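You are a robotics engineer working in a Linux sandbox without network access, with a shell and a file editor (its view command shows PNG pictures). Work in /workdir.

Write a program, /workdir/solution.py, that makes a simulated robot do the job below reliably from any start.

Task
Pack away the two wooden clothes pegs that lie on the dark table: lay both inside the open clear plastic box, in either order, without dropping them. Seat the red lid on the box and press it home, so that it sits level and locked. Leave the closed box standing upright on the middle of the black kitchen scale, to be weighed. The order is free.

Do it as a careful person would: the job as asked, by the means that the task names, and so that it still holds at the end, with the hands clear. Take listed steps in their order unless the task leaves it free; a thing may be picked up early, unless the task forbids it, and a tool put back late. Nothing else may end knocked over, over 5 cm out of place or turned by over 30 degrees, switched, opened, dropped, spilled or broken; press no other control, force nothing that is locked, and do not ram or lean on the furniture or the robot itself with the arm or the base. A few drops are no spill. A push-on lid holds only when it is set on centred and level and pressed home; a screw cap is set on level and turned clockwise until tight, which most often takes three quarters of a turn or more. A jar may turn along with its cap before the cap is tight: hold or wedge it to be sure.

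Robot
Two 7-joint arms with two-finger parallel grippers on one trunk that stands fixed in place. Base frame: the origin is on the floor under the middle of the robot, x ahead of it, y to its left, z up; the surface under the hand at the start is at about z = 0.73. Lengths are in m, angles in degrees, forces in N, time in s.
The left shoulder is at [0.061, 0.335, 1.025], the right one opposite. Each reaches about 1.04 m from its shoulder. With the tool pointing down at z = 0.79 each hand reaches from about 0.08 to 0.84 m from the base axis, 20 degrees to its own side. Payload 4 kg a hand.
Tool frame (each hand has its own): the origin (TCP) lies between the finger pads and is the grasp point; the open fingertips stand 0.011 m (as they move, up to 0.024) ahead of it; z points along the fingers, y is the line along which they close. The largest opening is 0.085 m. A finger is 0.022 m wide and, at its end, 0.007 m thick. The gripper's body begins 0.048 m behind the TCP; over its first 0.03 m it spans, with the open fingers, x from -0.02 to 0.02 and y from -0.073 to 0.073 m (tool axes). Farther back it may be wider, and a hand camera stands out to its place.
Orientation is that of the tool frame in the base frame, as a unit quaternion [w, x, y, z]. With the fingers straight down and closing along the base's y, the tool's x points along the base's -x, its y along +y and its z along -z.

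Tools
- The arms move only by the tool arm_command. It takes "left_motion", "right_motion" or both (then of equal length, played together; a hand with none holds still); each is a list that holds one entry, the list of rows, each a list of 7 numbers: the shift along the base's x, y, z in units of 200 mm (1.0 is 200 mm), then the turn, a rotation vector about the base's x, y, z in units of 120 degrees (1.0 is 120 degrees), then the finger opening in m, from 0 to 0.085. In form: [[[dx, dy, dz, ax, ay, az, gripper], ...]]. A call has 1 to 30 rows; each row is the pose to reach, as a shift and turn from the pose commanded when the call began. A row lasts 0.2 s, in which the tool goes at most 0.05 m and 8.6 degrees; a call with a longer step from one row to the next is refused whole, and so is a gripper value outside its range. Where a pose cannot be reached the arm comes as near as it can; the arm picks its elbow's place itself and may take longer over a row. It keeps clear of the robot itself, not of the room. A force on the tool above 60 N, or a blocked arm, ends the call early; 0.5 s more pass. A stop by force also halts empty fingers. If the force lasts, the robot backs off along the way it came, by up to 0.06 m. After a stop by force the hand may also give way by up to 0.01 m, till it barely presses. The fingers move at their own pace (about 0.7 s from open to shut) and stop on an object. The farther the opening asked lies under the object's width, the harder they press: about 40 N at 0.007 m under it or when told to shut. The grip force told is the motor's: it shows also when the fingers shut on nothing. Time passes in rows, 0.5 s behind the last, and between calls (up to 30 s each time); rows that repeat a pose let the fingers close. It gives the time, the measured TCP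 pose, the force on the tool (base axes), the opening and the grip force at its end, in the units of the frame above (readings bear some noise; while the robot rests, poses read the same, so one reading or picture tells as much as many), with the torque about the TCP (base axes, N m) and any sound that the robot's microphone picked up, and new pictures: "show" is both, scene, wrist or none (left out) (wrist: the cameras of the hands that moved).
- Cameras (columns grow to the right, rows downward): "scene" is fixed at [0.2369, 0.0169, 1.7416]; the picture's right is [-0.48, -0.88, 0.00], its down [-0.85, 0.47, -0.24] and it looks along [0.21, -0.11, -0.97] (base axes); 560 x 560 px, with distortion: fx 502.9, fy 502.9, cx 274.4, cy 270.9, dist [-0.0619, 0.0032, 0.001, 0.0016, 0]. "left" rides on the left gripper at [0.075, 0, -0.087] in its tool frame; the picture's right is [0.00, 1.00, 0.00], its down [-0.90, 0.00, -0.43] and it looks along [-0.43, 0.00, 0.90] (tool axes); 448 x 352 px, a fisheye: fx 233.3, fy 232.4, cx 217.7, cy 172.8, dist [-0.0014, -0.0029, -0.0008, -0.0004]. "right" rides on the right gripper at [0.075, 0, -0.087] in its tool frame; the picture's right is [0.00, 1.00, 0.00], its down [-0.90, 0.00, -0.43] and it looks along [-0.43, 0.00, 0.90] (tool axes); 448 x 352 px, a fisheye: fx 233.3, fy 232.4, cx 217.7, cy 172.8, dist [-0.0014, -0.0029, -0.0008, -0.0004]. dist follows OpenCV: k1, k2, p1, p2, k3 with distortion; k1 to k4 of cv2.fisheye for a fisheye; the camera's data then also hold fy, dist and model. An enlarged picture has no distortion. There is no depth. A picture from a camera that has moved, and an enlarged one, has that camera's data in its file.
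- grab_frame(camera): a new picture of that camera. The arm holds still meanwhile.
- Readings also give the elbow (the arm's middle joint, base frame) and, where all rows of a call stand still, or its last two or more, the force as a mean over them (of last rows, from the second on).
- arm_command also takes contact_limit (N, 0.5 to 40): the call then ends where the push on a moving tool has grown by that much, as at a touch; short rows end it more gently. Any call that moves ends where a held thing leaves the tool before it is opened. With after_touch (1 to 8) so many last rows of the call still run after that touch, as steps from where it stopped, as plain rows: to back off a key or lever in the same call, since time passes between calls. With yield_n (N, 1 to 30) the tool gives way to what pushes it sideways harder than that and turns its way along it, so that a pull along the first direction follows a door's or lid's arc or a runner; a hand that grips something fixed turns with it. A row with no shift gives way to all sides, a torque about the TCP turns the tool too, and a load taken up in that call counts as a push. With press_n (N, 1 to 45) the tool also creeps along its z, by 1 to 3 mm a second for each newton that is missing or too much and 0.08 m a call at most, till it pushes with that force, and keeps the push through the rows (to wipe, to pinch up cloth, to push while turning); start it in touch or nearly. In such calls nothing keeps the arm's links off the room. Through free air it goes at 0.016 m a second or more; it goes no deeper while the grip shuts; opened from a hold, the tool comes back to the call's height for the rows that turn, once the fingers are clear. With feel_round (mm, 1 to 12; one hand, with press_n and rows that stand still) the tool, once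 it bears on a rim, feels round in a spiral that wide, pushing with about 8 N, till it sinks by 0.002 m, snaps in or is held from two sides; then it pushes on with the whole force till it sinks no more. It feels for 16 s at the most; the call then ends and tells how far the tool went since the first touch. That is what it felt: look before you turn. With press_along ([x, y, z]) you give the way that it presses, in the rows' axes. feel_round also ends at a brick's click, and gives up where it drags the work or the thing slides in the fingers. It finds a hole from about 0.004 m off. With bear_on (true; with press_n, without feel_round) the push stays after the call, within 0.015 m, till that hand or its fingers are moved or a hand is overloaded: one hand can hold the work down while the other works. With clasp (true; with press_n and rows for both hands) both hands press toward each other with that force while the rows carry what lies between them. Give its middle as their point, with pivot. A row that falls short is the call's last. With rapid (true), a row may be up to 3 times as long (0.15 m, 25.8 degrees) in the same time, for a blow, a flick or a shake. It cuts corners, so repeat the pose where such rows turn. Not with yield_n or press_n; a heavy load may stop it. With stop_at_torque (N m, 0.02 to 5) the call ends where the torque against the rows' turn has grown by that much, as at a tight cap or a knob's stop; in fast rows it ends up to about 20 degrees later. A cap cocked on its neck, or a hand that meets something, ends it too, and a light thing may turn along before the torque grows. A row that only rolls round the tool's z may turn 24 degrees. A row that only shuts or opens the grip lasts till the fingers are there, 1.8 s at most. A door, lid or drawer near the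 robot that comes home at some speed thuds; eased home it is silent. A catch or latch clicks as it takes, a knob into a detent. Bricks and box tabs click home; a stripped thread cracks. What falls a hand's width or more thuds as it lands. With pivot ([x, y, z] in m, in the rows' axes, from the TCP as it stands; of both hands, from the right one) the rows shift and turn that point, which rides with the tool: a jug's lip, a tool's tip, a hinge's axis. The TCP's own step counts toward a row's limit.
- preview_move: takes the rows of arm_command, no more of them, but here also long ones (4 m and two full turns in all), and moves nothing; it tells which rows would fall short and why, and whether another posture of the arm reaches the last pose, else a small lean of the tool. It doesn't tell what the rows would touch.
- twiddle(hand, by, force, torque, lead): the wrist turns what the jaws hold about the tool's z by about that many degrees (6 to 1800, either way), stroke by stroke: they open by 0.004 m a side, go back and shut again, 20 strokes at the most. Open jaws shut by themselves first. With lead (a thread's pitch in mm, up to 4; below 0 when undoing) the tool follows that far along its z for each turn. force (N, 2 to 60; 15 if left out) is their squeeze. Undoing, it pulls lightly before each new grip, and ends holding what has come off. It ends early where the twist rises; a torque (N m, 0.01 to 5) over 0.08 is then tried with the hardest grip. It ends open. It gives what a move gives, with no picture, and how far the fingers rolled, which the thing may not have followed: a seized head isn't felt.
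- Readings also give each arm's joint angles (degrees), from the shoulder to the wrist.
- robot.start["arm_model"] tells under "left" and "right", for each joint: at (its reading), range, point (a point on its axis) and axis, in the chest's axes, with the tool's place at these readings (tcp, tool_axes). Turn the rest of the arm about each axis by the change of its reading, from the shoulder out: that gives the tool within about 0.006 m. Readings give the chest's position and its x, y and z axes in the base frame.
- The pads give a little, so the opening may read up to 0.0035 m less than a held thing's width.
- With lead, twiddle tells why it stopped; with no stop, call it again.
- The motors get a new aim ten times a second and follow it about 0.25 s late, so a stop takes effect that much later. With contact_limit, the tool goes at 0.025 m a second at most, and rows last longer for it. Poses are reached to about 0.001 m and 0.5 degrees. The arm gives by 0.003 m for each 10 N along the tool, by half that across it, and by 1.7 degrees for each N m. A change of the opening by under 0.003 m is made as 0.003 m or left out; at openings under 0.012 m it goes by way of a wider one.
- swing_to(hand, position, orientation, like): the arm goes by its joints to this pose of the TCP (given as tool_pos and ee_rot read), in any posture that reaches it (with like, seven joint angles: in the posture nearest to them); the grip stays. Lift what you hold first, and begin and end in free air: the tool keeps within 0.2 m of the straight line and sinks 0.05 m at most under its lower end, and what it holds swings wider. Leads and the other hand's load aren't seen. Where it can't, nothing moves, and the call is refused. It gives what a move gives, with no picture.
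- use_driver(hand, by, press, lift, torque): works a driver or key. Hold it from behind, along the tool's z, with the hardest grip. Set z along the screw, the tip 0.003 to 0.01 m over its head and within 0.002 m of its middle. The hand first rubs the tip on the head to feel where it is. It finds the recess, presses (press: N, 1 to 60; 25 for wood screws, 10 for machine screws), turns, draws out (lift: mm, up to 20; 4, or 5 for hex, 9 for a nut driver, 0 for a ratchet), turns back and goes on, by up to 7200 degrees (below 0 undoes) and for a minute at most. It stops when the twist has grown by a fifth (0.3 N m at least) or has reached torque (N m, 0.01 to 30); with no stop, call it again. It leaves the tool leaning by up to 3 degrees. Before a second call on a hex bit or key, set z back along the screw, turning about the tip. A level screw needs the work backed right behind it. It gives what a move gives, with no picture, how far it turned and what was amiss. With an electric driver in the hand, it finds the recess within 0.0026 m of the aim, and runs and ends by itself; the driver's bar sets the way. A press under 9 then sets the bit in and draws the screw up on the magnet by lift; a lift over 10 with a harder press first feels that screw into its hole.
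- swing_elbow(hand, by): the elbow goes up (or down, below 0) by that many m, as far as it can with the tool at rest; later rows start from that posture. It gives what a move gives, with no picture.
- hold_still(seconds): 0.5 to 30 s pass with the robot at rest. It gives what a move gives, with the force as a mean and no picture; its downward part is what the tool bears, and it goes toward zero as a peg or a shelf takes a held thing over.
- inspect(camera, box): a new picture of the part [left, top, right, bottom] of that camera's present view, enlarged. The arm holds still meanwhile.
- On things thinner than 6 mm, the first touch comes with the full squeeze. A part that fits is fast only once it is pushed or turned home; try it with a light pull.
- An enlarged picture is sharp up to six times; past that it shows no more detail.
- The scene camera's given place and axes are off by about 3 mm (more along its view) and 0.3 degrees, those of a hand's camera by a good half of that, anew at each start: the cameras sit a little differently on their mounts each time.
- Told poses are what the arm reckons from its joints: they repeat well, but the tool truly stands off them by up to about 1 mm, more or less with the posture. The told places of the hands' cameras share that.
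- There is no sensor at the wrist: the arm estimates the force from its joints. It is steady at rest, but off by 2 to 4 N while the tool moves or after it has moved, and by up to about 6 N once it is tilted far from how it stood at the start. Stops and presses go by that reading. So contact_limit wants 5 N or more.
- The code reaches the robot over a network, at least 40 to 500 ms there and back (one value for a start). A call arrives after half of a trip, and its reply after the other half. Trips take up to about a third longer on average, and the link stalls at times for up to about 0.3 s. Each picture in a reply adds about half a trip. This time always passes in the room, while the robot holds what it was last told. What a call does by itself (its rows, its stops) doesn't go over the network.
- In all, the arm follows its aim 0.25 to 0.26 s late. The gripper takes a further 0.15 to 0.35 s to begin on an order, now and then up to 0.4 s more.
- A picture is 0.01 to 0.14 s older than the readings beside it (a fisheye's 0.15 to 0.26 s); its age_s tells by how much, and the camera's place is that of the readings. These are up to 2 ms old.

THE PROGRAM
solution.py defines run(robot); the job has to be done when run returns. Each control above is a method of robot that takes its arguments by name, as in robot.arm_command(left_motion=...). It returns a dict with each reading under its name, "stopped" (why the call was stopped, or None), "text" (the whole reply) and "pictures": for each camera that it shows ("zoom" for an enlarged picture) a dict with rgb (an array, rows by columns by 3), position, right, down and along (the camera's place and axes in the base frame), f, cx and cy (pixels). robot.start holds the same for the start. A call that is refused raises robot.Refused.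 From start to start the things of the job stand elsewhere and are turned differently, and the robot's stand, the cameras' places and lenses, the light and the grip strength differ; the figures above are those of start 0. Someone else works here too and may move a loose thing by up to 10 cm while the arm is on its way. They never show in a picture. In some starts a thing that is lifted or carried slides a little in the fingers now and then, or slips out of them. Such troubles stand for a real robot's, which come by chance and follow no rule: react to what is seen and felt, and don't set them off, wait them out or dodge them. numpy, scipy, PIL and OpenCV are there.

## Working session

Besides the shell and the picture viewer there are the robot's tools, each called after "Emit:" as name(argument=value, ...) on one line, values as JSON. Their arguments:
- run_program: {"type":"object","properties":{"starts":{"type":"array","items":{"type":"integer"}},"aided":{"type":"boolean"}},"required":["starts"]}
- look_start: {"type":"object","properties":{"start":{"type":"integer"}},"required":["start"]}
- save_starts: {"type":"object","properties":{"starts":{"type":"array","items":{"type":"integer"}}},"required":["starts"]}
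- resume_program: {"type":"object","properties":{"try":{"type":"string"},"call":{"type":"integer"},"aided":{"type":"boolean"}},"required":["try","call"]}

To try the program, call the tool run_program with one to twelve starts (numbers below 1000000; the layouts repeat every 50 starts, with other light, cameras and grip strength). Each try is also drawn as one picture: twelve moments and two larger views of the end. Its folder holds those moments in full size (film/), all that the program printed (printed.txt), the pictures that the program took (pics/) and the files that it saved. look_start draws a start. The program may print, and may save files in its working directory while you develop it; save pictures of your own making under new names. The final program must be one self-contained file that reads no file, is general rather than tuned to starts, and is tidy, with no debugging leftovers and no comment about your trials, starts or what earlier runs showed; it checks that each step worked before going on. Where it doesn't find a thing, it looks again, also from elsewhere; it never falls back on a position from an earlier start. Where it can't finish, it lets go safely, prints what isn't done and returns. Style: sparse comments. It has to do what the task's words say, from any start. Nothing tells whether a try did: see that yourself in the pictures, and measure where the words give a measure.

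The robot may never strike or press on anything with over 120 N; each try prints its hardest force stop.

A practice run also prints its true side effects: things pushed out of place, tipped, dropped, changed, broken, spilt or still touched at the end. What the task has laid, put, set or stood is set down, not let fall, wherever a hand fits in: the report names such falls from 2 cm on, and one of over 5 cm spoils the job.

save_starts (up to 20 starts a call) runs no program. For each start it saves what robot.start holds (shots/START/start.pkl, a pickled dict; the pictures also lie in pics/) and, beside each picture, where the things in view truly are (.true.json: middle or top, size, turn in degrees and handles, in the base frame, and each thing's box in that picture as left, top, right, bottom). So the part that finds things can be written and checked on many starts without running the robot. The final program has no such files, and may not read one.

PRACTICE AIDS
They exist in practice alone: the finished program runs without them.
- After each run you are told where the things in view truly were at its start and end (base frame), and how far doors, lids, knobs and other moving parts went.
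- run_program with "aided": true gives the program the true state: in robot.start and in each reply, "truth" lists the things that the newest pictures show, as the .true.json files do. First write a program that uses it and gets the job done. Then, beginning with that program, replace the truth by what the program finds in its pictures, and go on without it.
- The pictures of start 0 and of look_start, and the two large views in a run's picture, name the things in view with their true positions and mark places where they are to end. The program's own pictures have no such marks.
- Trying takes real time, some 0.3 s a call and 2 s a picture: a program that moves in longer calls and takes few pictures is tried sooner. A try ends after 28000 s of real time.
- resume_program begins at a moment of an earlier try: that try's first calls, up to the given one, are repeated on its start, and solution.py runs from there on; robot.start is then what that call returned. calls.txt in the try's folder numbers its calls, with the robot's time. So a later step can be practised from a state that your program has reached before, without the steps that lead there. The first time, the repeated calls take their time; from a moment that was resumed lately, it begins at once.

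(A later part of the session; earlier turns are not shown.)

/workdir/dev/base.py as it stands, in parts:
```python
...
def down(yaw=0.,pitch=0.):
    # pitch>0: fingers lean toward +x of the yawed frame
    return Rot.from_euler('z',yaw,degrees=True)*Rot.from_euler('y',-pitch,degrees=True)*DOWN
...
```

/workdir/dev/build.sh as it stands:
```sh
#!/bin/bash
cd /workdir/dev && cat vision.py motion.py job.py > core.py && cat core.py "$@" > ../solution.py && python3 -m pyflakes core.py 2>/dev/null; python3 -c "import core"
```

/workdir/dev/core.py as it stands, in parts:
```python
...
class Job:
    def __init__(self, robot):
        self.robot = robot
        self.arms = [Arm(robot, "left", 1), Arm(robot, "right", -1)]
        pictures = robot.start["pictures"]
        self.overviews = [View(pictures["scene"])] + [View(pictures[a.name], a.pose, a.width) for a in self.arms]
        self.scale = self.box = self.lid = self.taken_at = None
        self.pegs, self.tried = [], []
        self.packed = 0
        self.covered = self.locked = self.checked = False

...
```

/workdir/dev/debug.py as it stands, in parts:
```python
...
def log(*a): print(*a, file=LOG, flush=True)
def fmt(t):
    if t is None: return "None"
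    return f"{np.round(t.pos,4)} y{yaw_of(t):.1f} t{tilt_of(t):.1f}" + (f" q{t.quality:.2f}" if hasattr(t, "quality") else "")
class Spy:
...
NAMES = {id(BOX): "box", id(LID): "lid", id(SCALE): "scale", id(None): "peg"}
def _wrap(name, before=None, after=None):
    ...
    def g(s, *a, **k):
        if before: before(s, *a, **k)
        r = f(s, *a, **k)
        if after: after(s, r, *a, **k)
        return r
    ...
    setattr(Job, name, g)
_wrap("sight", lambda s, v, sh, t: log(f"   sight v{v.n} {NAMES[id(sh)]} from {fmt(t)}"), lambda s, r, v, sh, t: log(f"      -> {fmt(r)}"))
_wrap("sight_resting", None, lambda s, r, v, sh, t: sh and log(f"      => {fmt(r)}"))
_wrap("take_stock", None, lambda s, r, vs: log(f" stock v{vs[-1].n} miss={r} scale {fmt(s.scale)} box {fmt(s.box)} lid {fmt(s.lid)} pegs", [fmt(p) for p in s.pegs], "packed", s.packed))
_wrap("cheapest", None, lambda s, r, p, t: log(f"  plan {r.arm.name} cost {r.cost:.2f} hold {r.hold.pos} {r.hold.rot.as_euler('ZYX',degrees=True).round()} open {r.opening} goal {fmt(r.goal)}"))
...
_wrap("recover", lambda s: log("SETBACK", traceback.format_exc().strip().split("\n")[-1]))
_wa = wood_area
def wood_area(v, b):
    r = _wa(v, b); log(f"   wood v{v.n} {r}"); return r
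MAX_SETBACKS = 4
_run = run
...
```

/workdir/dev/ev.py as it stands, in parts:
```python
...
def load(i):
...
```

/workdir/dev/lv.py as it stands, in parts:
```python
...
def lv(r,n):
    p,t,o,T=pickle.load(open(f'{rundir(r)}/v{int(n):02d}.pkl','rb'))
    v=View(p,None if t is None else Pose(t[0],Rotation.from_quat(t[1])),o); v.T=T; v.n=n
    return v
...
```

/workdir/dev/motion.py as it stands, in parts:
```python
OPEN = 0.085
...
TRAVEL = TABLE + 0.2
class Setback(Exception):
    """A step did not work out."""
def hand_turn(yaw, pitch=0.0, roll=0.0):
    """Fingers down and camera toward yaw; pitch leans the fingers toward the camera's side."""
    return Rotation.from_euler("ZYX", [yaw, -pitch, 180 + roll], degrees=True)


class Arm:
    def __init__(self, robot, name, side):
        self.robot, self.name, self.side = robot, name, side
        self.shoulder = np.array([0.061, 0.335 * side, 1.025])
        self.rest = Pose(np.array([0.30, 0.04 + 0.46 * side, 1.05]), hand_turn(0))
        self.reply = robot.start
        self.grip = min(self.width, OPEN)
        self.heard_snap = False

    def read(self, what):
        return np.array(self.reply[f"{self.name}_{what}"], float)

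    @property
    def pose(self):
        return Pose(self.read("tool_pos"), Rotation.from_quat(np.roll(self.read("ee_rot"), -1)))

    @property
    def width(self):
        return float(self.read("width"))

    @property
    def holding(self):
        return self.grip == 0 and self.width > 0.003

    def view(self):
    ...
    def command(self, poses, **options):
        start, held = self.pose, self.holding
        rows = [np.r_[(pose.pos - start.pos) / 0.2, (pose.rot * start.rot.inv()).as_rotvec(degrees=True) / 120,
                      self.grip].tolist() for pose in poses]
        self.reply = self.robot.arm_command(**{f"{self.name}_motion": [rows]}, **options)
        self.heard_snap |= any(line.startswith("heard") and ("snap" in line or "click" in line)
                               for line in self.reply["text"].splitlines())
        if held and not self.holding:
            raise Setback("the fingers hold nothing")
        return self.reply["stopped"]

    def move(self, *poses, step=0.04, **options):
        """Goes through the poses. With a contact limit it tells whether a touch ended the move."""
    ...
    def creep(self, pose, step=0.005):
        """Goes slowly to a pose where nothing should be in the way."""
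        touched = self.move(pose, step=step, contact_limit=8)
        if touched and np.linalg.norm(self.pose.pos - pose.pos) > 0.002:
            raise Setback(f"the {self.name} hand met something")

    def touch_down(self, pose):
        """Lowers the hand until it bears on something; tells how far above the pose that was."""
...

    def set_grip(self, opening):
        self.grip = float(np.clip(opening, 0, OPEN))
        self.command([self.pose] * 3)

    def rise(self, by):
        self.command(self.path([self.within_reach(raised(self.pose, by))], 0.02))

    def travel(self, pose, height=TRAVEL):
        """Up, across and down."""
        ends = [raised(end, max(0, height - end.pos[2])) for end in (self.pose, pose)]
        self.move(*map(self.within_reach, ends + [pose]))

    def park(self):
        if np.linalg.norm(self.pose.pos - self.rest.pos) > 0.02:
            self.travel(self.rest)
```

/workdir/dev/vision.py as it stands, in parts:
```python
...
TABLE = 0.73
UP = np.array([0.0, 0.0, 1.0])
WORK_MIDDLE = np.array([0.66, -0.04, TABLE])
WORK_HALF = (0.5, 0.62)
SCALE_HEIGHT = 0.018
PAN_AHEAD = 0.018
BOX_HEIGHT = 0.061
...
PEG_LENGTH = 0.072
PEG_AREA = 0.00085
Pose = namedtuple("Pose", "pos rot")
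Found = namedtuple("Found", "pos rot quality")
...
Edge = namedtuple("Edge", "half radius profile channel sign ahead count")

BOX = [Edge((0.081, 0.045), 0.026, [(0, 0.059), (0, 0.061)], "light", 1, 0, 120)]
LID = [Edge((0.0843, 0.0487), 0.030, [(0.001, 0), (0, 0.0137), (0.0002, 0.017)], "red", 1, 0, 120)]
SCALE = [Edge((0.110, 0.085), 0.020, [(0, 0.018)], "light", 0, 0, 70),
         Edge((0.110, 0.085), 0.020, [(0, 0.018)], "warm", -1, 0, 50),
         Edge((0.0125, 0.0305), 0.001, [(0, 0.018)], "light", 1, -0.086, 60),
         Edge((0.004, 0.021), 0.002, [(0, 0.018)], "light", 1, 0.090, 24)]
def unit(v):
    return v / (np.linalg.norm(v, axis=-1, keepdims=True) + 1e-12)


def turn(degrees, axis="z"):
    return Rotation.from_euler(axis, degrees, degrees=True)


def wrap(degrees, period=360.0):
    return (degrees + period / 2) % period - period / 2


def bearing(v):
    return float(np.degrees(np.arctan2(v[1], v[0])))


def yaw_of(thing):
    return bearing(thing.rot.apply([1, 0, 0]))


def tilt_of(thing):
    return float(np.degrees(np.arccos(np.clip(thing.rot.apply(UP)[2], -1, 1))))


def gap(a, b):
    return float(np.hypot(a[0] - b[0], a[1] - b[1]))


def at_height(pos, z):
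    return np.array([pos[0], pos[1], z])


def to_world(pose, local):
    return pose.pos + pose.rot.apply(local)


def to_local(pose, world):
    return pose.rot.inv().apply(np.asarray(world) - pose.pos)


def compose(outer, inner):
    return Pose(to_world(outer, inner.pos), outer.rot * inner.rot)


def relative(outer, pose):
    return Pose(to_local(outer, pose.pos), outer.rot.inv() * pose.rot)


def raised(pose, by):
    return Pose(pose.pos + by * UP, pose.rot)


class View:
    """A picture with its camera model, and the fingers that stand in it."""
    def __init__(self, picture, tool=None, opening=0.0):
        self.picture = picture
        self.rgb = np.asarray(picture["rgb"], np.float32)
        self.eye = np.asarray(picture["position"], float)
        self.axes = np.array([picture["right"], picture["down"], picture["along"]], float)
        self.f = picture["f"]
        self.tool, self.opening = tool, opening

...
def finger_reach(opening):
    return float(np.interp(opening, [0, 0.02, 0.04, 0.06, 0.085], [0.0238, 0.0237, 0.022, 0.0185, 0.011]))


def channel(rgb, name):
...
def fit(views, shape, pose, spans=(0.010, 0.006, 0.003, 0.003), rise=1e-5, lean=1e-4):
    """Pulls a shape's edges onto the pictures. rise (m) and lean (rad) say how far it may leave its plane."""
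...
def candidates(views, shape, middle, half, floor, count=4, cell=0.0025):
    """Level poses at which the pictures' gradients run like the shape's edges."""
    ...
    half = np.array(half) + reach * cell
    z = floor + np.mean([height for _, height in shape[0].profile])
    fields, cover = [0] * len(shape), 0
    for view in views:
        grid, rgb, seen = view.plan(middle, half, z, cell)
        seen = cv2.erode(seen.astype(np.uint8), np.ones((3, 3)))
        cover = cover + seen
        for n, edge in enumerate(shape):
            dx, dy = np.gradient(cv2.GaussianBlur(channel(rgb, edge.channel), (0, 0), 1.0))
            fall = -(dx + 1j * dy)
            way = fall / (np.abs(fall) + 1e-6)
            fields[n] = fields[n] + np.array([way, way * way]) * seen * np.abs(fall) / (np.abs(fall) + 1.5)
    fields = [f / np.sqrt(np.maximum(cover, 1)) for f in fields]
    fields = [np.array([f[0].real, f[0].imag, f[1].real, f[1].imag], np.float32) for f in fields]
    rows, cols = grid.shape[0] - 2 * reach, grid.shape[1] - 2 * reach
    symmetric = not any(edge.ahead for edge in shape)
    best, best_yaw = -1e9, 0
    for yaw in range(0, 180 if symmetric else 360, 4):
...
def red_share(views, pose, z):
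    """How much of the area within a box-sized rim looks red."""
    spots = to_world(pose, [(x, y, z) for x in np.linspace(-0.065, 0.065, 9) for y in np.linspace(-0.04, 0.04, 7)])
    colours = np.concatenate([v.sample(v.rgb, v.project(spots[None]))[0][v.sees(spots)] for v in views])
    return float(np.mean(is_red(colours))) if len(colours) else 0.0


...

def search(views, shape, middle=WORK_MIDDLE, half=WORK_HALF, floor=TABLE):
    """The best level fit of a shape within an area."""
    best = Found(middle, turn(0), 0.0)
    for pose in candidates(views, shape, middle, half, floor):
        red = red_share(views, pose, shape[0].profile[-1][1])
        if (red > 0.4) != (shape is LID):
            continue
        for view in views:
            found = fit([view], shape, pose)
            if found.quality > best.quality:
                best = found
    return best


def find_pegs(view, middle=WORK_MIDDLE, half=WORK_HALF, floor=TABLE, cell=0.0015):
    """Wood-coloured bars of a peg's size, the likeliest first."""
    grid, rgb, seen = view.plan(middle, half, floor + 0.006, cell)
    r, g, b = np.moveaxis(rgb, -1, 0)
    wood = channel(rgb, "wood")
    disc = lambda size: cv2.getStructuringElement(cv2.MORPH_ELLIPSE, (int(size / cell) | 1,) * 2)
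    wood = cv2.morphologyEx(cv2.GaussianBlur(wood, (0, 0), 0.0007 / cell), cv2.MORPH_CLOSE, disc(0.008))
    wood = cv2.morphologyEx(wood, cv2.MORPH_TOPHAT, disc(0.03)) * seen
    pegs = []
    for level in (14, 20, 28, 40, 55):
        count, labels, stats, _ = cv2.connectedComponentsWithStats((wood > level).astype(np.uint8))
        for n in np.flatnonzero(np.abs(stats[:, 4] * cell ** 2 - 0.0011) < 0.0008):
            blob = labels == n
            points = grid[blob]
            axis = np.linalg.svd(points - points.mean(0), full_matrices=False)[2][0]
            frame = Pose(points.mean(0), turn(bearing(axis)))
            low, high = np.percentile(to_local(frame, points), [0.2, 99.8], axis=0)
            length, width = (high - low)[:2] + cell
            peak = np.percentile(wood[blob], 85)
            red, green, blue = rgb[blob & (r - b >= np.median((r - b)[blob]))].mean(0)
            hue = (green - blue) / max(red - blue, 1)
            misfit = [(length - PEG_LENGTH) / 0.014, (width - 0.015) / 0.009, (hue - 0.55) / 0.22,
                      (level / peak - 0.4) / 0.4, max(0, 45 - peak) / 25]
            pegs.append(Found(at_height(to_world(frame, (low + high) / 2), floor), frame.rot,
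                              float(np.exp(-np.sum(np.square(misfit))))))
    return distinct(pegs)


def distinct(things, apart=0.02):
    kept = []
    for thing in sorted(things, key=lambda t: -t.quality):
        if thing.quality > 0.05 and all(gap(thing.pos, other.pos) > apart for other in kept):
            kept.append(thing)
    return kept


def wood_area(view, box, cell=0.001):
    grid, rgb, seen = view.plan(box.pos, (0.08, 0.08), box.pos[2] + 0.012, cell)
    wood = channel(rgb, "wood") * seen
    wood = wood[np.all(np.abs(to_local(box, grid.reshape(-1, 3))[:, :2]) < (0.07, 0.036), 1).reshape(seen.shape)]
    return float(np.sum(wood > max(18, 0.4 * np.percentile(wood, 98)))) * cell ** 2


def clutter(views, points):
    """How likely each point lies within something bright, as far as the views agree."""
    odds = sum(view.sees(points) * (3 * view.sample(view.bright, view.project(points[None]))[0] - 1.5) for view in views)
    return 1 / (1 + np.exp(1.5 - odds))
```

```bash
cd /workdir/dev && python3 - <<'E'
s=open('vision.py').read()
s=s.replace('''BOX = [Edge((0.081, 0.045), 0.026, [(0, 0.059), (0, 0.061)], "light", 1, 0, 120)]''','''BOX = [Edge((0.081, 0.045), 0.026, [(0, 0.059), (0, 0.061)], "light", 1, 0, 120),
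       Edge((0.0759, 0.0398), 0.021, [(0, 0.060)], "light", -1, 0, 90)]''')
s=s.replace('''            dx, dy = np.gradient(cv2.GaussianBlur(channel(rgb, edge.channel), (0, 0), 1.0))
''','''            fine, broad = (cv2.GaussianBlur(channel(rgb, edge.channel), (0, 0), blur) for blur in (1.0, 5.0))
            dx, dy = np.gradient(fine - broad)
''')
a=s.index('def search('); b=s.index('def find_pegs')
s=s[:a]+'''def search(views, shape, floor=TABLE, near=None, radius=0.13):
    """The best level fit of a shape, near a pose or anywhere on the table."""
    if near is None:
        poses = candidates(views, shape, WORK_MIDDLE, WORK_HALF, floor)
    else:
        poses = [Pose(at_height(near.pos, floor), turn(yaw_of(near)))]
        poses += candidates(views, shape, near.pos, (radius, radius), floor)
    fits = [fit([view], shape, pose) for pose in poses for view in views
            if shape is SCALE or (red_share(views, pose, shape[0].profile[-1][1]) > 0.4) == (shape is LID)]
    return max(fits, key=lambda found: found.quality, default=Found(*poses[0], 0.0))


'''+s[b:]
open('vision.py','w').write(s)
E
./build.sh debug.py; cat > t.py <<'E'
from lv import *
sc=np.array([0.349,0.03,0.73])
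for n in (13,19,43):
    v=lv(11,n)
    print(n,[(fit([v],BOX,c).pos[:2].round(3),round(fit([v],BOX,c).quality,2)) for c in candidates([v],BOX,sc,(0.13,0.13),0.748,4)])
for n in (4,5,6,7,9,10,11,15,16,17,21,22,23,27,28,29,30,41,42,53,54,60):
    v=lv(11,n); t=[x for x in v.T if x['name']=='kit box'][0]
    T=Pose(np.array(t['centre'])-0.0303*UP,turn(t['yaw'])); o=f'{n} '
    for sh in (BOX[:1],BOX):
        f=fit([v],sh,T,rise=0.01); g=fit([v],sh,T,rise=0.01,lean=0.1)
        o+=f'{((f.pos-T.pos)*1e3).round(1)} y{wrap(yaw_of(f)-t["yaw"]):.1f} q{f.quality:.2f} t{tilt_of(g):.1f}/{g.quality:.2f} | '
    print(o)
E
python3 t.py | tr -s ' '; cat > t2.py <<'E'
from ev import *
o=''
for i in eval(sys.argv[1]):
    V,T=load(i); c=list(T['kit box'])[0]
    fs=[fit(V[:1],BOX,p) for p in candidates(V[:1],BOX,WORK_MIDDLE,WORK_HALF,TABLE) if red_share(V[:1],p,0.06)<0.4]
    o+=f"{i}:{max([f.quality for f in fs if gap(f.pos,c)<0.015],default=0):.2f}/{max([f.quality for f in fs if gap(f.pos,c)>0.06],default=0):.2f} "
print(o)
E
python3 t2.py "range(25)" & python3 t2.py "range(25,50)"; wait
```

```text
13 [(array([0.351, 0.065]), 0.79), (array([0.351, 0.026]), 0.43), (array([0.267, 0.099]), 0.42), (array([0.352, 0.088]), 0.42)]
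19 [(array([0.352, 0.03 ]), 0.79), (array([0.331, 0.03 ]), 0.61), (array([0.378, 0.03 ]), 0.43), (array([0.351, 0.114]), 0.38)]
43 [(array([0.353, 0.025]), 0.81), (array([0.331, 0.026]), 0.63), (array([0.379, 0.025]), 0.44), (array([0.3 , 0.026]), 0.4)]
4 [ 0.2 -2.6 2.1] y-0.3 q0.91 t3.7/0.95 | [ 0.4 -2.7 1.7] y-0.3 q0.95 t2.0/0.95 | 
5 [ 0.1 -2.7 2.9] y-0.6 q0.90 t1.3/0.93 | [ 0.2 -2.9 2.8] y-0.4 q0.76 t2.8/0.75 | 
6 [ 0.1 -2.7 2.8] y-0.8 q0.79 t1.2/0.83 | [ 0.2 -2.7 2.8] y-0.6 q0.68 t0.9/0.71 | 
7 [ 1.2 -1.6 1.3] y-0.4 q0.75 t0.5/0.75 | [ 1.2 -1.7 1.4] y-0.4 q0.62 t0.9/0.61 | 
9 [-1. 0.6 1.7] y-0.4 q1.00 t0.5/1.00 | [-1.3 0.4 1.9] y-0.5 q0.96 t0.3/0.96 | 
10 [-1.4 0.5 2.3] y-0.4 q1.00 t1.5/1.00 | [-1.5 0.4 2.4] y-0.4 q0.87 t2.0/0.88 | 
11 [-1.8 0.4 2.5] y-0.3 q0.88 t0.6/0.88 | [-1.8 0.4 2.5] y-0.3 q0.72 t1.2/0.75 | 
15 [-0.8 0.4 2. ] y0.2 q1.00 t0.6/0.99 | [-0.9 0.3 1.9] y0.1 q0.98 t1.6/0.98 | 
16 [-1.2 0.5 2.6] y0.3 q1.00 t1.7/1.00 | [-1.5 0.5 2.9] y0.3 q0.87 t2.3/0.88 | 
17 [-1.3 0.6 2.4] y0.3 q0.88 t0.6/0.88 | [-1.2 0.5 2.2] y0.3 q0.71 t0.5/0.71 | 
21 [0.1 0.3 2. ] y0.2 q1.00 t1.3/1.00 | [0.4 0.4 2. ] y0.1 q0.98 t0.4/0.96 | 
22 [ 0.2 -0. 2. ] y0.0 q0.95 t0.9/0.95 | [0.2 0.1 2.1] y0.0 q0.84 t1.8/0.85 | 
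23 [0.1 0.1 2.5] y0.1 q0.81 t0.1/0.81 | [ 0.2 -0. 2.4] y0.1 q0.71 t1.0/0.71 | 
27 [ 1.5 -2.2 2.4] y-0.5 q0.90 t0.5/0.90 | [ 1.5 -2.2 2.2] y-0.6 q0.92 t0.9/0.94 | 
28 [ 1.3 -2.4 3.2] y-0.6 q0.94 t0.6/0.96 | [ 1.5 -2.5 3.2] y-0.6 q0.82 t2.6/0.86 | 
29 [ 1.1 -2.3 3.2] y-0.7 q0.82 t0.2/0.81 | [ 1.3 -2.3 3. ] y-0.5 q0.71 t0.8/0.71 | 
30 [ 1.5 -1.8 1.8] y-0.3 q0.74 t0.6/0.75 | [ 1.6 -1.9 1.7] y-0.3 q0.63 t0.1/0.61 | 
41 [ 1.9 -1.2 2.4] y-0.3 q0.99 t0.4/0.99 | [ 1.8 -1.2 2.3] y-0.3 q0.88 t0.4/0.87 | 
42 [ 1.3 -0.5 1.6] y-0.3 q0.90 t1.6/0.90 | [ 1.2 -0.4 1.7] y-0.3 q0.92 t0.8/0.91 | 
53 [ 1.6 -1.2 2. ] y-0.6 q0.88 t0.6/0.89 | [ 1.7 -1.2 1.7] y-0.6 q0.83 t1.7/0.86 | 
54 [ 0.7 -0.3 1.6] y0.0 q0.89 t0.9/0.89 | [ 0.8 -0.2 1.5] y-0.1 q0.92 t0.7/0.93 | 
60 [-0. -0.5 2.1] y0.1 q0.86 t0.3/0.86 | [ 0.1 -0.7 1.8] y0.0 q0.74 t1.0/0.72 | 
0:1.00/0.00 1:1.00/0.00 2:1.00/0.30 3:1.00/0.00 4:1.00/0.00 5:1.00/0.00 6:1.00/0.29 7:0.99/0.00 8:0.88/0.31 9:1.00/0.00 10:1.00/0.44 11:1.00/0.33 12:1.00/0.00 13:1.00/0.00 14:1.00/0.00 15:1.00/0.00 16:1.00/0.00 17:0.91/0.27 18:0.97/0.25 19:1.00/0.00 20:0.99/0.33 21:1.00/0.00 22:1.00/0.30 23:1.00/0.00 24:1.00/0.00 
25:1.00/0.00 26:1.00/0.00 27:0.95/0.00 28:1.00/0.00 29:1.00/0.00 30:1.00/0.00 31:1.00/0.00 32:0.84/0.31 33:0.98/0.00 34:0.94/0.30 35:1.00/0.00 36:1.00/0.30 37:1.00/0.00 38:1.00/0.00 39:1.00/0.00 40:1.00/0.00 41:1.00/0.51 42:0.92/0.30 43:1.00/0.39 44:1.00/0.00 45:1.00/0.00 46:1.00/0.00 47:1.00/0.41 48:1.00/0.30 49:1.00/0.00 
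```

```bash
cd /workdir/dev && python3 - <<'E'
s=open('vision.py').read()
a=s.index('def wood_area('); b=s.index('def clutter')
s=s[:a]+'''def box_load(view, box, cell=0.001):
    """How many pegs' worth of wood shows on the box's floor, and toward which side it lies."""
    grid, rgb, seen = view.plan(box.pos, (0.08, 0.08), box.pos[2] + 0.012, cell)
    points, wood = grid[seen], channel(rgb, "wood")[seen]
    inside = np.all(np.abs(to_local(box, points)[:, :2]) < (0.07, 0.036), 1)
    points = points[inside & (wood > max(18, 0.4 * np.percentile(wood[inside], 98)))]
    return len(points) * cell ** 2 / PEG_AREA, unit((points - box.pos).sum(0))


'''+s[b:]
open('vision.py','w').write(s)

s=open('motion.py').read()
s=s.replace('''    @property
    def holding(self):
        return self.grip == 0 and self.width > 0.003

''','')
s=s.replace('''        self.heard_snap = False
''','''        self.taken_at = None
        self.heard_snap = False
''')
s=s.replace('''start, held = self.pose, self.holding''','start = self.pose')
s=s.replace('''        if held and not self.holding:
            raise Setback("the fingers hold nothing")''','''        if self.taken_at and self.width < 0.003:
            self.taken_at = None
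            raise Setback(f"the {self.name} hand is empty")''')
s=s.replace('''    def set_grip(self, opening):
        self.grip = float(np.clip(opening, 0, OPEN))
        self.command([self.pose] * 3)
''','''    def grab(self):
        self.grip, self.taken_at = 0.0, self.pose
        self.command([self.pose] * 3)

    def let_go(self, clearance=0.02):
        self.grip, self.taken_at = float(np.clip(self.width + clearance, 0.016, OPEN)), None
        self.command([self.pose] * 3)
        self.rise(0.07)
''')
open('motion.py','w').write(s)
E
cat > job.py <<'E'


PEG_COUNT = 2
PEG_SLANT = 48
PEG_SPOTS = (-0.018, 0.018)
LID_SEAT = 0.052
HOVER = 0.11
SURE = 0.6
CENTRED = 0.015
MAX_STEPS = 40
MAX_SETBACKS = 12

# hold is the hand's pose in the thing's frame, goal is where the thing is to go.
Plan = namedtuple("Plan", "cost arm hold opening goal")


def covers(thing, shape, pos, margin=0.0):
    return bool(np.all(np.abs(to_local(thing, pos)[:2]) < np.array(shape[0].half) + margin))


def facing(thing, former):
    """Of a symmetric thing's two poses, the one nearer to its former pose."""
    flipped = abs(wrap(yaw_of(thing) - yaw_of(former))) > 90
    return thing._replace(rot=thing.rot * turn(180 * flipped))


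def best(things):
    return max(things, key=lambda thing: thing.quality)


def hand_points(opening):
    """Points on the fingers, their links, the camera and the wrist, in the tool frame."""
    half, tip = opening / 2, finger_reach(opening)
    slices = [(tip - 0.004, 0.011, half + 0.007), (0, 0.011, half + 0.013), (-0.02, 0.015, half + 0.027),
              (-0.04, 0.02, 0.05 + 0.55 * half), (-0.06, 0.02, 0.06 + 0.3 * half), (-0.08, 0.02, 0.065)]
    points = [(a * x, b * y, z) for z, x, y in slices for a in (-1, 1) for b in (-1, -0.75, 0.75, 1)]
    points += [(x, y, z) for x in (0.035, 0.055, 0.075, 0.095) for y in (-0.017, 0.017) for z in (-0.075, -0.1)]
    points += [turn(a).apply([0.045, 0, -z]) for a in range(0, 360, 45) for z in (0.11, 0.15, 0.2, 0.25)]
    return np.array(points)


def rim_hold(shape, outward, flip, pitch):
    """The hand astride the rim of the box or the lid, leaning with the box's tapered wall."""
    inset, height, lean = (0.0025, BOX_HEIGHT, 5) if shape is BOX else (0.0057, 0.0375, 0)
    half = shape[0].half[outward % 180 // 90]
    return Pose(turn(outward).apply([half - inset, 0, height]), turn(outward) * turn(lean, "y") * hand_turn(flip, pitch))


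def peg_hold(yaw=0, pitch=0, width=0.012):
    """The hand on a peg, with the lowest corner of the pads just off the table."""
    sin, cos = np.sin(np.radians(pitch)), np.cos(np.radians(pitch))
    return Pose(turn(yaw).apply([-0.012 * sin, 0, 0.002 + finger_reach(width) * cos + 0.011 * sin]),
                hand_turn(yaw, pitch))


def packing_pose(arm, box, spot):
    """The hand that lays a peg slantwise on the box's floor, the one way its links fit within the rim."""
    return min((compose(compose(box, Pose([spot, 0, 0.005], turn(PEG_SLANT + flip))), peg_hold()) for flip in (0, 180)),
               key=arm.strain)


def beside(seat, hold):
    """Where the lid waits, so that the hand's camera has both it and the box in view."""
    return compose(seat, Pose([0, -0.108 * np.sign(hold.pos[1]), 0.022], turn(0)))


def hooking(side):
    """Lid poses relative to its seat: one long side dips behind the rim, draws the box square and hinges down."""
    hinge = np.array([0, 0.046 * side, 0])
    for out, height, tilt in ((0.005, 0.014, 9), (0.005, 0.0052, 9), (-0.004, 0.0052, 9),
                              (-0.0032, 0.0052, 9), (-0.0032, 0.004, 0)):
        rot = turn(-tilt * side, "x")
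        yield Pose(hinge + [0, out * side, height] - rot.apply(hinge), rot)


def sight(view, shape, thing):
    """The pose of a thing that should be about where it was; no shape stands for a peg."""
    if shape is None:
        pegs = [peg for peg in find_pegs(view, thing.pos, (0.08, 0.08), thing.pos[2], 0.0008) if peg.quality > 0.2]
        found = min(pegs, key=lambda peg: gap(peg.pos, thing.pos), default=None)
    else:
        found = search([view], shape, thing.pos[2], thing, 0.025)
        if shape is not SCALE:
            found = best(fit([view], shape[:1], guess, rise=0.01, lean=0.1) for guess in (thing, found))
        found = found if found.quality > (0.45 if shape is SCALE else SURE) else None
    if found is None or gap(found.pos, thing.pos) > 0.03:
        raise Setback("a thing is not where it was")
    return facing(found, thing)


def sight_level(view, shape, thing):
    """As sight, but level unless the picture clearly says otherwise."""
    found = sight(view, shape, thing)
    if shape is None:
        return found
    level = fit([view], shape[:1], Pose(found.pos, turn(yaw_of(found))), (0.005, 0.003, 0.003), rise=0.01)
    return found if tilt_of(found) > 3 and found.quality > level.quality + 0.1 else level


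def sight_resting(view, shape, thing):
    """As sight_level, but at its known height unless the picture clearly says otherwise."""
    found = sight_level(view, shape, thing)
    resting = tilt_of(found) < 1 and abs(found.pos[2] - thing.pos[2]) < 0.007
    return found._replace(pos=at_height(found.pos, thing.pos[2])) if resting else found


class Job:
    def __init__(self, robot):
        self.robot = robot
        self.arms = [Arm(robot, "left", 1), Arm(robot, "right", -1)]
        pictures = robot.start["pictures"]
        self.overviews = [View(pictures["scene"])] + [View(pictures[a.name], a.pose, a.width) for a in self.arms]
        self.scene_shift = np.zeros(3)
        self.scale = self.box = self.lid = self.lid_home = None
        self.pegs, self.tried = [], []
        self.packed, self.load_side, self.counted = 0, np.zeros(3), True
        self.covered = self.askew = self.locked = False

    # Seeing

    def outlooks(self):
        """Views of the table: first with the hands parked, then from above its parts."""
        for arm in self.arms:
            arm.park()
        self.overviews[0] = View(self.robot.grab_frame(camera="scene")["pictures"]["scene"])
        self.overviews[0].eye += self.scene_shift
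        yield self.overviews[0]
        for arm, (x, pitch) in product(self.arms, ((0.35, 0), (0.52, 15), (0.72, 30))):
            arm.grip = OPEN
            self.call(arm, Pose(np.array([x, 0.17 * arm.side - 0.04, TABLE + 0.27]), hand_turn(0, pitch)))
            yield arm.view()

    def survey(self):
        """Finds the things anew, looking from further places as long as one is missing."""
        views = []
        for view in self.outlooks():
            views.append(view)
            missing = self.take_stock(views)
            if not missing:
                return
        raise Setback(f"{missing} is not in sight")

    def take_stock(self, views):
        """Updates where the things are, and names the first one that is needed and missing."""
        scale = search(views, SCALE, near=self.scale)
        if scale.quality < (0.42 if self.scale else SURE):
            return "the scale"
        self.scale = scale
        self.lid = best(self.locate(views, LID, floor) for floor in [TABLE] + [TABLE + LID_SEAT] * bool(self.lid_home))
        if self.lid.quality < SURE:
            return "the lid"
        self.covered = self.lid.pos[2] > TABLE + 0.04
        if self.covered:
            self.box = raised(self.lid, -LID_SEAT)
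            return None
        self.locked = self.askew = False
        self.box = self.locate(views, BOX, TABLE)
        if self.box.quality < SURE:
            return "the box"
        self.pegs = [peg for peg in distinct([peg for view in views for peg in self.pegs_in(view)], 0.025)
                     if peg.quality > 0.35 and not covers(self.box, BOX, peg.pos, -0.008)
                     and not covers(self.lid, LID, peg.pos, 0.005)]
        return "a peg" if self.counted and self.packed < PEG_COUNT and not self.pegs else None

    def locate(self, views, shape, floor):
        """A shape at a height over the table, or as high over the scale."""
        high = search(views, shape, floor + SCALE_HEIGHT, self.pan())
        if high.quality > SURE and covers(self.scale, SCALE, high.pos):
            return high
        return search(views, shape, floor)

    def pegs_in(self, view):
        high = find_pegs(view, self.scale.pos, (0.15, 0.15), TABLE + SCALE_HEIGHT)
        return ([peg for peg in find_pegs(view) if not covers(self.scale, SCALE, peg.pos)]
                + [peg for peg in high if covers(self.scale, SCALE, peg.pos)])

    def look_down_on(self, thing, arm):
        ahead = bearing(thing.pos - arm.shoulder)
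        yaw = ahead + wrap(yaw_of(thing) + 90 - ahead, 180)
        arm.grip = OPEN
        self.call(arm, Pose(at_height(thing.pos, TRAVEL) - turn(yaw).apply([0.03, 0, 0]), hand_turn(yaw)))
        return arm.view()

    # Planning

    def pan(self):
        return compose(self.scale, Pose([PAN_AHEAD, 0, SCALE_HEIGHT], turn(0)))

    def nearest_arm(self, thing):
        return min(self.arms, key=lambda arm: gap(arm.shoulder, thing.pos))

    def reaches_box(self, arm):
        return all(np.isfinite(arm.strain(packing_pose(arm, self.box, spot))) for spot in PEG_SPOTS)

    def clash(self, points):
        """How badly points reach into the known things or into anything else seen on the table."""
        cost = 0.0
        for thing, shape in ((self.scale, SCALE), (self.box, BOX), (self.lid, LID)):
            local = to_local(thing, points)
            depth = np.minimum((shape[0].half - np.abs(local[:, :2])).min(1), shape[0].profile[-1][1] - local[:, 2])
            cost += 2 * (max(0, depth.max() + 0.012) / 0.012) ** 2
        off_pegs = np.all([np.linalg.norm(points - peg.pos, axis=1) > 0.04 for peg in self.pegs], 0)
        return cost + float(np.sort(clutter(self.overviews, points) * off_pegs)[-6:].sum())

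    def cheapest(self, plans, thing):
        """The best plan, with a handicap on grasps that were made at this place before."""
        def cost(plan):
            pose = compose(thing, plan.hold)
            return plan.cost + 0.5 * sum(gap(pose.pos, old.pos) < 0.02 and abs(wrap(yaw_of(pose) - yaw_of(old))) < 10
                                         for old in self.tried)

        plans = [plan for plan in plans if np.isfinite(plan.cost)]
        if not plans:
            raise Setback("no hand reaches there")
        plan = min(plans, key=cost)
        self.tried.append(compose(thing, plan.hold))
        return plan

    def rim_plans(self, shape, thing, goal, yaws, sides):
        """Ways to carry the box or the lid by its rim to a goal, or to the goal turned by one of the yaws."""
        pitches = (0, 10, 20, 30, 45) if shape is BOX else (0, 10)
        for arm, outward, flip, pitch, yaw in product(self.arms, sides, (-90, 90), pitches, yaws):
            hold = rim_hold(shape, outward, flip, pitch)
            end = Pose(goal.pos, goal.rot * turn(yaw))
            cost = arm.strain(compose(thing, hold)) + arm.strain(compose(end, hold)) + pitch / 10
            cost += (outward % 180 == 0) + (yaw % 180 > 0) + abs(wrap(yaw_of(end) - yaw_of(thing))) / 180
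            yield Plan(cost, arm, hold, 0.038, end)

    def seating_plans(self):
        for plan in self.rim_plans(LID, self.lid, raised(self.box, LID_SEAT), (0, 180), (90, 270)):
            waiting = beside(plan.goal, plan.hold)
            detour = plan.arm.strain(compose(waiting, plan.hold)) + 6 * gap(waiting.pos, self.lid.pos)
            yield plan._replace(cost=plan.cost + detour)

    def peg_plans(self, peg):
        """Upright grasps across the peg go straight to the box; the others fetch it nearer first."""
        for arm, flip, skew in product(self.arms, (0, 180), (0, -15, 15, -30, 30, -45, 45, 90)):
            opening = min(0.04 + abs(skew) * 0.0005, OPEN)
            for pitch in range(0, 66, 5):
                hold = peg_hold(flip + skew, pitch, PEG_LENGTH if skew == 90 else 0.012)
                pose = compose(peg, hold)
                strain = arm.strain(pose)
                if np.isfinite(strain):
                    direct = pitch <= 10 and abs(skew) < 20 and self.reaches_box(arm)
                    cost = strain + self.clash(to_world(pose, hand_points(opening)))
                    cost += pitch / 20 + min(abs(skew), 50) / 25 + 2 * (not direct)
                    yield Plan(cost, arm, hold, opening, self.box if direct else None)

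    def relay_plans(self, arm, peg, hold):
        """Free places on the table from which the peg can go into the box with an upright hand."""
        ring = [turn(a).apply([r, 0, 0.008]) for a in range(0, 360, 30) for r in (0.03, 0.065)]
        hand = hand_points(0.04)
        packers = [other for other in self.arms if self.reaches_box(other)]
        for x, y in product(np.arange(0.44, 0.78, 0.04), np.arange(-0.32, 0.3, 0.04)):
            spot = np.array([x, y, TABLE])
            goal = Pose(spot, turn(bearing(spot - arm.shoulder) - bearing(peg.pos - arm.shoulder)) * peg.rot)
            pose = compose(goal, hold)
            free = all(gap(spot, other.pos) > 0.09 for other in self.pegs[1:])
            if free and any(0.35 < gap(spot, packer.shoulder) < 0.68 for packer in packers):
                start, end = (to_world(p, hand) for p in (compose(peg, hold), pose))
                points = np.vstack([spot + ring, end, (start + end) / 2 + 0.04 * UP])
                yield Plan(arm.strain(pose) + self.clash(points) + 4 * gap(spot, peg.pos), arm, hold, 0, goal)

    # Handling

    def call(self, arm, pose):
        """Brings one hand to a pose, with the other one out of its way."""
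        for other in self.arms:
            if other is not arm:
                other.park()
        arm.travel(pose)

    def take(self, plan, shape, thing):
        """Grips a thing, looking at it again at each stage of the way down."""
        arm = plan.arm
        arm.grip = plan.opening
        self.call(arm, raised(compose(thing, plan.hold), HOVER))
        self.overviews.append(arm.view())
        thing = sight_resting(self.overviews[-1], shape, thing)
        arm.creep(raised(compose(thing, plan.hold), 0.035))
        thing = sight_resting(arm.view(), shape, thing)
        pose = compose(thing, plan.hold)
        if gap(pose.pos, arm.pose.pos) > 0.004:
            arm.creep(raised(pose, 0.035))
        if shape is LID:
            if abs(arm.touch_down(raised(pose, -0.002))) > 0.006:
                raise Setback("the fingers did not come down in the lid's recess")
            arm.rise(0.0015)
        else:
            arm.creep(pose, 0.003)
        if gap(sight_resting(arm.view(), shape, thing).pos, thing.pos) > 0.008:
            raise Setback("a thing has moved from under the hand")
        arm.grab()
        return thing

    def recover(self):
        """Puts back what a hand still holds, and lifts the hands."""
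        for arm in self.arms:
            with suppress(Setback, self.robot.Refused):
                if arm.taken_at:
                    arm.rise(0.02)
                    height = TABLE + 0.14 if gap(arm.pose.pos, arm.taken_at.pos) > 0.02 else TABLE
                    arm.travel(raised(arm.taken_at, 0.03), height)
                    arm.touch_down(arm.taken_at)
            with suppress(Setback, self.robot.Refused):
                if arm.taken_at:
                    arm.let_go()
                elif arm.pose.pos[2] < TRAVEL:
                    arm.rise(0.05)

    # The steps

    def place_box(self):
        scale = sight(self.look_down_on(self.scale, self.nearest_arm(self.box)), SCALE, self.scale)
        self.scene_shift += at_height(scale.pos - self.scale.pos, 0)
        self.scale = scale
        shape, thing, goal = (LID, self.lid, raised(self.pan(), LID_SEAT)) if self.covered else (BOX, self.box, self.pan())
        plan = self.cheapest(self.rim_plans(shape, thing, goal, range(0, 360, 90), range(0, 360, 90)), thing)
        arm, over = plan.arm, raised(plan.goal, 0.016)
        self.take(plan, shape, thing)
        pose = compose(over, plan.hold)
        arm.move(Pose(at_height(arm.pose.pos, pose.pos[2]), arm.pose.rot), pose, step=0.02)
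        pose = compose(plan.goal, relative(sight_resting(arm.view(), shape, over), arm.pose))
        arm.move(raised(pose, 0.012), step=0.01)
        if arm.touch_down(pose) > 0.009:
            raise Setback("the box came down on something")
        arm.let_go()
        self.counted = self.counted and self.packed in (0, PEG_COUNT)

    def pack_peg(self):
        plan = self.cheapest(self.peg_plans(self.pegs[0]), self.pegs[0])
        arm, peg = plan.arm, self.take(plan, None, self.pegs[0])
        if plan.goal is None:
            return self.relay_peg(self.cheapest(self.relay_plans(arm, peg, plan.hold), peg))
        self.counted = False
        spot = min(PEG_SPOTS, key=lambda x: self.box.rot.apply([x, 0, 0]) @ self.load_side)
        arm.travel(raised(packing_pose(arm, self.box, spot), 0.075), TABLE + 0.13)
        self.box = sight_resting(arm.view(), BOX, self.box)
        pose = packing_pose(arm, self.box, spot)
        arm.move(raised(pose, 0.068), step=0.01)
        if arm.touch_down(pose) > 0.014:
            raise Setback("the peg did not reach the box's floor")
        arm.let_go(0.005)
        self.count_pegs(arm)

    def relay_peg(self, plan):
        arm, pose = plan.arm, compose(plan.goal, plan.hold)
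        arm.move(raised(arm.pose, 0.04), raised(pose, 0.04), step=0.02)
        if arm.touch_down(pose) > 0.008:
            raise Setback("the peg came down on something")
        arm.let_go()

    def count_pegs(self, arm=None):
        view = self.look_down_on(self.box, arm or self.nearest_arm(self.box))
        load, self.load_side = box_load(view, sight_resting(view, BOX, self.box))
        self.packed, self.counted = min(PEG_COUNT, round(load)), True

    def seat_lid(self):
        plan = self.cheapest(self.seating_plans(), self.lid)
        arm, lid = plan.arm, self.take(plan, LID, self.lid)
        self.lid_home = self.lid_home or lid
        waiting = beside(plan.goal, plan.hold)
        pose = compose(waiting, plan.hold)
        arm.move(Pose(at_height(arm.pose.pos, pose.pos[2]), arm.pose.rot), pose, step=0.02)
        view = arm.view()
        hold = relative(sight(view, LID, waiting), arm.pose)
        seat = facing(raised(sight_level(view, BOX, self.box), LID_SEAT), plan.goal)
        arm.move(compose(raised(seat, 0.02), hold), step=0.02)
        way = [compose(compose(seat, pose), hold) for pose in hooking(np.sign(hold.pos[1]))]
        arm.move(*way, step=0.002, contact_limit=8)
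        if arm.touch_down(raised(way[-1], -0.004)) > 0.004:
            raise Setback("the lid rests on the rim")
        arm.let_go()

    def press_lid(self):
        arm = self.nearest_arm(self.lid)
        lid = sight_resting(self.look_down_on(self.lid, arm), LID, self.lid)
        self.askew = tilt_of(lid) > 3
        pose = Pose(at_height(lid.pos, self.lid.pos[2] + 0.037), arm.pose.rot)
        if not self.askew:
            arm.grip = 0.0
            arm.move(raised(pose, 0.03))
            if gap(sight(arm.view(), LID, lid).pos, lid.pos) > 0.008:
                raise Setback("a thing has moved from under the hand")
            self.askew = arm.touch_down(pose) > 0.0035
        for force in (20, 35):
            if not self.askew and not self.locked:
                arm.command([arm.pose] * 12, press_n=force)
                self.locked = any(arm.heard_snap for arm in self.arms)
        arm.rise(0.06)
        self.askew = not self.locked
        if self.askew:
            raise Setback("the lid is not home")

    def remove_lid(self):
        plan = self.cheapest(self.rim_plans(LID, self.lid, self.lid_home, (0, 180), (90, 270)), self.lid)
        arm, pose = plan.arm, compose(plan.goal, plan.hold)
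        self.take(plan, LID, self.lid)
        arm.travel(raised(pose, 0.07), arm.pose.pos[2] + 0.03)
        arm.touch_down(pose)
        arm.let_go()

    def next_step(self):
        if self.covered and not self.locked:
            return self.remove_lid if self.askew else self.press_lid
        if gap(self.box.pos, self.pan().pos) > CENTRED:
            return self.place_box
        if self.covered:
            return None
        if not self.counted:
            return self.count_pegs
        return self.pack_peg if self.packed < PEG_COUNT else self.seat_lid

    def finish(self):
        setbacks = 0
        for _ in range(MAX_STEPS):
            try:
                self.survey()
                step = self.next_step()
                if step is None:
                    return True
                step()
            except (Setback, self.robot.Refused) as trouble:
                print(f"Setback: {trouble}")
                self.recover()
                setbacks += 1
                if setbacks == MAX_SETBACKS:
                    break
        return False


def run(robot):
    job = Job(robot)
    print("Done." if job.finish() else "Not done.")
E
python3 - <<'E'
s=open('/workdir/dev/debug.py').read()
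a=s.index('_wrap("sight",'); b=s.index('_wrap("take_stock"')
s=s[:a]+'''_sight, _sl = sight, sight_level
def sight(v, sh, t):
    try: r = _sight(v, sh, t)
    except Setback:
        log(f"   sight v{v.n} {NAMES[id(sh)]} FAILED from {fmt(t)}"); raise
    log(f"   sight v{v.n} {NAMES[id(sh)]} {fmt(r)}"); return r
def sight_level(v, sh, t):
    r = _sl(v, sh, t)
    if sh: log(f"      => {fmt(r)}")
    return r
_td = Arm.touch_down
def _td2(s, p):
    r = _td(s, p); log(f"   touch {r*1e3:.1f} z={s.pose.pos[2]}"); return r
Arm.touch_down = _td2
'''+s[b:]
a=s.index('_wa = wood_area'); b=s.index('MAX_SETBACKS')
s=s[:a]+'''_wa = box_load
def box_load(v, b):
    r = _wa(v, b); log(f"   load v{v.n} {r[0]:.2f}"); return r
'''+s[b:]
open('/workdir/dev/debug.py','w').write(s)
s=open('/workdir/dev/vision.py').read()
s=s.replace('self.eye = np.asarray(picture["position"], float)','self.eye = np.array(picture["position"], float)')
open('/workdir/dev/vision.py','w').write(s)
E
cat > brief.py <<'E'
import sys,glob,re
for r in sys.argv[1:]:
    d=glob.glob(f'/workdir/runs/{int(r):03d}_*')[0]; o=d.split('/')[-1]+':'; last=''
    for l in open(d+'/log.txt'):
        w=l.split()
        if not w: continue
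        if w[0].startswith('#'):
            last=w[0]
            if 'heard' in l: o+=' ♪'+l.split('heard:')[1].strip()[:12]
            if 'out of reach' in l: o+=' OOR'+last
        elif w[0]=='STEP': o+=' |'+w[1]
        elif w[0]=='SETBACK': o+=f' !!{last}:'+l.split(':',1)[1].strip()[:70]
        elif w[0]=='sight': o+=' '+(w[1]+'FAIL' if 'FAILED' in l else w[2][0]+w[-1][2:].lstrip('.').replace('00','99'))
        elif w[0]=='touch': o+=' T'+w[1]
        elif w[0]=='load': o+=' L'+w[2]
        elif w[0]=='stock': o+=' ['+('' if 'miss=None' in l else 'MISS '+w[3]+' '+w[1]+' ')+','.join(q[2:].replace('00','99') if q!='0.00' else '0' for q in re.findall(r' q(\d\.\d\d)',l))+']'
        elif w[0]=='plan': o+=' '+w[1][0].upper()
        elif w[0]=='Traceback': o+=' CRASH'
    print(o,last)
E
./build.sh debug.py
```

```text
(no output)
```

Emit:
run_program(starts=[1,26], aided=true)

```text
start 1: the program ran to its end; ended at 179 s after 88 calls; force stops 0; side effects: none; picture: runs/012_start1/film.png
truly, at the start (base frame, m): clothes peg middle [0.36, -0.086, 0.735], turned -165.0 degrees; kit box middle [0.569, -0.237, 0.76], turned 43.0 degrees; clothes peg middle [0.581, -0.375, 0.735], turned -76.0 degrees; kitchen scale pan top [0.42, 0.03, 0.748], turned -90.0 degrees; kitchen scale middle [0.402, 0.03, 0.739], turned -90.0 degrees; kitchen scale tare button middle [0.316, -0.025, 0.749], slid to -0.0 (shut 0.0, open 0.002); white spray button middle [0.612, -0.455, 0.839], slid to -0.0 (shut 0.0, open 0.005); white spray head middle [0.612, -0.455, 0.807], turned 70.0 degrees; lid middle [0.36, 0.23, 0.738], turned 180.0 degrees; white-topped spray bottle middle [0.612, -0.455, 0.777], turned 70.0 degrees; pink spray button middle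 [0.682, -0.482, 0.837], slid to -0.0 (shut 0.0, open 0.005); dip tube of the white head middle [0.612, -0.451, 0.756], turned to -0.1 degrees (shut -32.0, open 32.0); pink spray head middle [0.682, -0.482, 0.805], turned -140.0 degrees; purple spray button middle [0.739, -0.473, 0.837], slid to -0.0 (shut 0.0, open 0.005); blue spray button middle [0.522, 0.35, 0.837], slid to -0.0 (shut 0.0, open 0.005); pink-topped spray bottle middle [0.682, -0.482, 0.776], turned -140.0 degrees
truly, at the end (base frame, m): clothes peg middle [0.36, -0.086, 0.735], turned -165.0 degrees; kit box middle [0.42, 0.031, 0.778], turned -3.0 degrees; clothes peg middle [0.403, 0.032, 0.757], turned -135.0 degrees; kitchen scale pan top [0.42, 0.03, 0.748], turned -90.0 degrees; kitchen scale tare button middle [0.316, -0.025, 0.749], slid to -0.0 (shut 0.0, open 0.002); kitchen scale middle [0.402, 0.03, 0.739], turned -90.0 degrees; lid middle [0.36, 0.23, 0.738], turned 180.0 degrees; blue spray button middle [0.522, 0.35, 0.837], slid to -0.0 (shut 0.0, open 0.005); blue spray head middle [0.522, 0.35, 0.805], turned 0.0 degrees; blue-topped spray bottle middle [0.522, 0.35, 0.776], turned 0.0 degrees; green spray button middle [0.632, 0.37, 0.839], slid to -0.0 (shut 0.0, open 0.005); green spray head middle [0.632, 0.37, 0.807], turned -120.0 degrees; white spray head middle [0.612, -0.455, 0.807], turned 70.0 degrees; dip tube of the white head middle [0.612, -0.451, 0.756], turned to -0.1 degrees (shut -32.0, open 32.0); white spray button middle [0.612, -0.455, 0.839], slid to -0.0 (shut 0.0, open 0.005)
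truly, parts that move: kitchen scale tare button slides from 0 (shut) to 2 (open) mm: -0 at the start, -0 to -0 on the way, -0 at the end; white spray button slides from 0 (shut) to 5 (open) mm: -0 at the start, -0 to -0 on the way, -0 at the end; pink spray button slides from 0 (shut) to 5 (open) mm: -0 at the start, -0 to -0 on the way, -0 at the end; dip tube of the white head turns from -32 (shut) to 32 (open) degrees: -0.1 at the start, -0.1 to -0.1 on the way, -0.1 at the end; purple spray button slides from 0 (shut) to 5 (open) mm: -0 at the start, -0 to -0 on the way, -0 at the end; blue spray button slides from 0 (shut) to 5 (open) mm: -0 at the start, -0 to -0 on the way, -0 at the end; green spray button slides from 0 (shut) to 5 (open) mm: -0 at the start, -0 to -0 on the way, -0 at the end; flip lid of the solution bottle turns from 0 (shut) to 150 (open) degrees: -0 at the start, -0 to -0 on the way, -0 at the end
Setback: the right hand met something
Setback: the right hand met something
Setback: the right hand met something
Setback: the right hand met something
Not done.

start 26: the program ran to its end; ended at 302 s after 143 calls; force stops 0; side effects: none; picture: runs/012_start26/film.png
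truly, at the start (base frame, m): clothes peg middle [0.983, 0.085, 0.735], turned -84.0 degrees; kit box middle [0.541, -0.142, 0.76], turned -162.0 degrees; clothes peg middle [0.892, 0.064, 0.735], turned 117.0 degrees; kitchen scale pan top [0.601, 0.08, 0.748], turned -90.0 degrees; lid middle [0.41, 0.28, 0.738], turned -180.0 degrees; kitchen scale tare button middle [0.497, 0.025, 0.749], slid to -0.0 (shut 0.0, open 0.002); kitchen scale middle [0.583, 0.08, 0.739], turned -90.0 degrees; white spray button middle [0.663, -0.405, 0.839], slid to -0.0 (shut 0.0, open 0.005); white spray head middle [0.663, -0.405, 0.807], turned 70.0 degrees; blue spray button middle [0.703, 0.4, 0.837], slid to -0.0 (shut 0.0, open 0.005)
truly, at the end (base frame, m): clothes peg middle [0.588, 0.087, 0.757], turned -134.0 degrees; kit box middle [0.605, 0.085, 0.778], turned 176.0 degrees; clothes peg middle [0.626, 0.084, 0.757], turned -136.0 degrees; kitchen scale pan top [0.601, 0.08, 0.748], turned -90.0 degrees; white spray button middle [0.663, -0.405, 0.839], slid to -0.0 (shut 0.0, open 0.005); white spray head middle [0.663, -0.405, 0.807], turned 70.0 degrees
truly, parts that move: kitchen scale tare button slides from 0 (shut) to 2 (open) mm: -0 at the start, -0 to -0 on the way, -0 at the end; white spray button slides from 0 (shut) to 5 (open) mm: -0 at the start, -0 to -0 on the way, -0 at the end; blue spray button slides from 0 (shut) to 5 (open) mm: -0 at the start, -0 to -0 on the way, -0 at the end; green spray button slides from 0 (shut) to 5 (open) mm: -0 at the start, -0 to -0 on the way, -0 at the end; pink spray button slides from 0 (shut) to 5 (open) mm: -0 at the start, -0 to -0 on the way, -0 at the end; purple spray button slides from 0 (shut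) to 5 (open) mm: -0 at the start, -0 to -0 on the way, -0 at the end; dip tube of the white head turns from -32 (shut) to 32 (open) degrees: -0.1 at the start, -0.1 to -0.1 on the way, -0.1 at the end; dip tube of the pink head turns from -32 (shut) to 32 (open) degrees: -0.1 at the start, -0.1 to -0.1 on the way, -0.1 at the end
Done.
```

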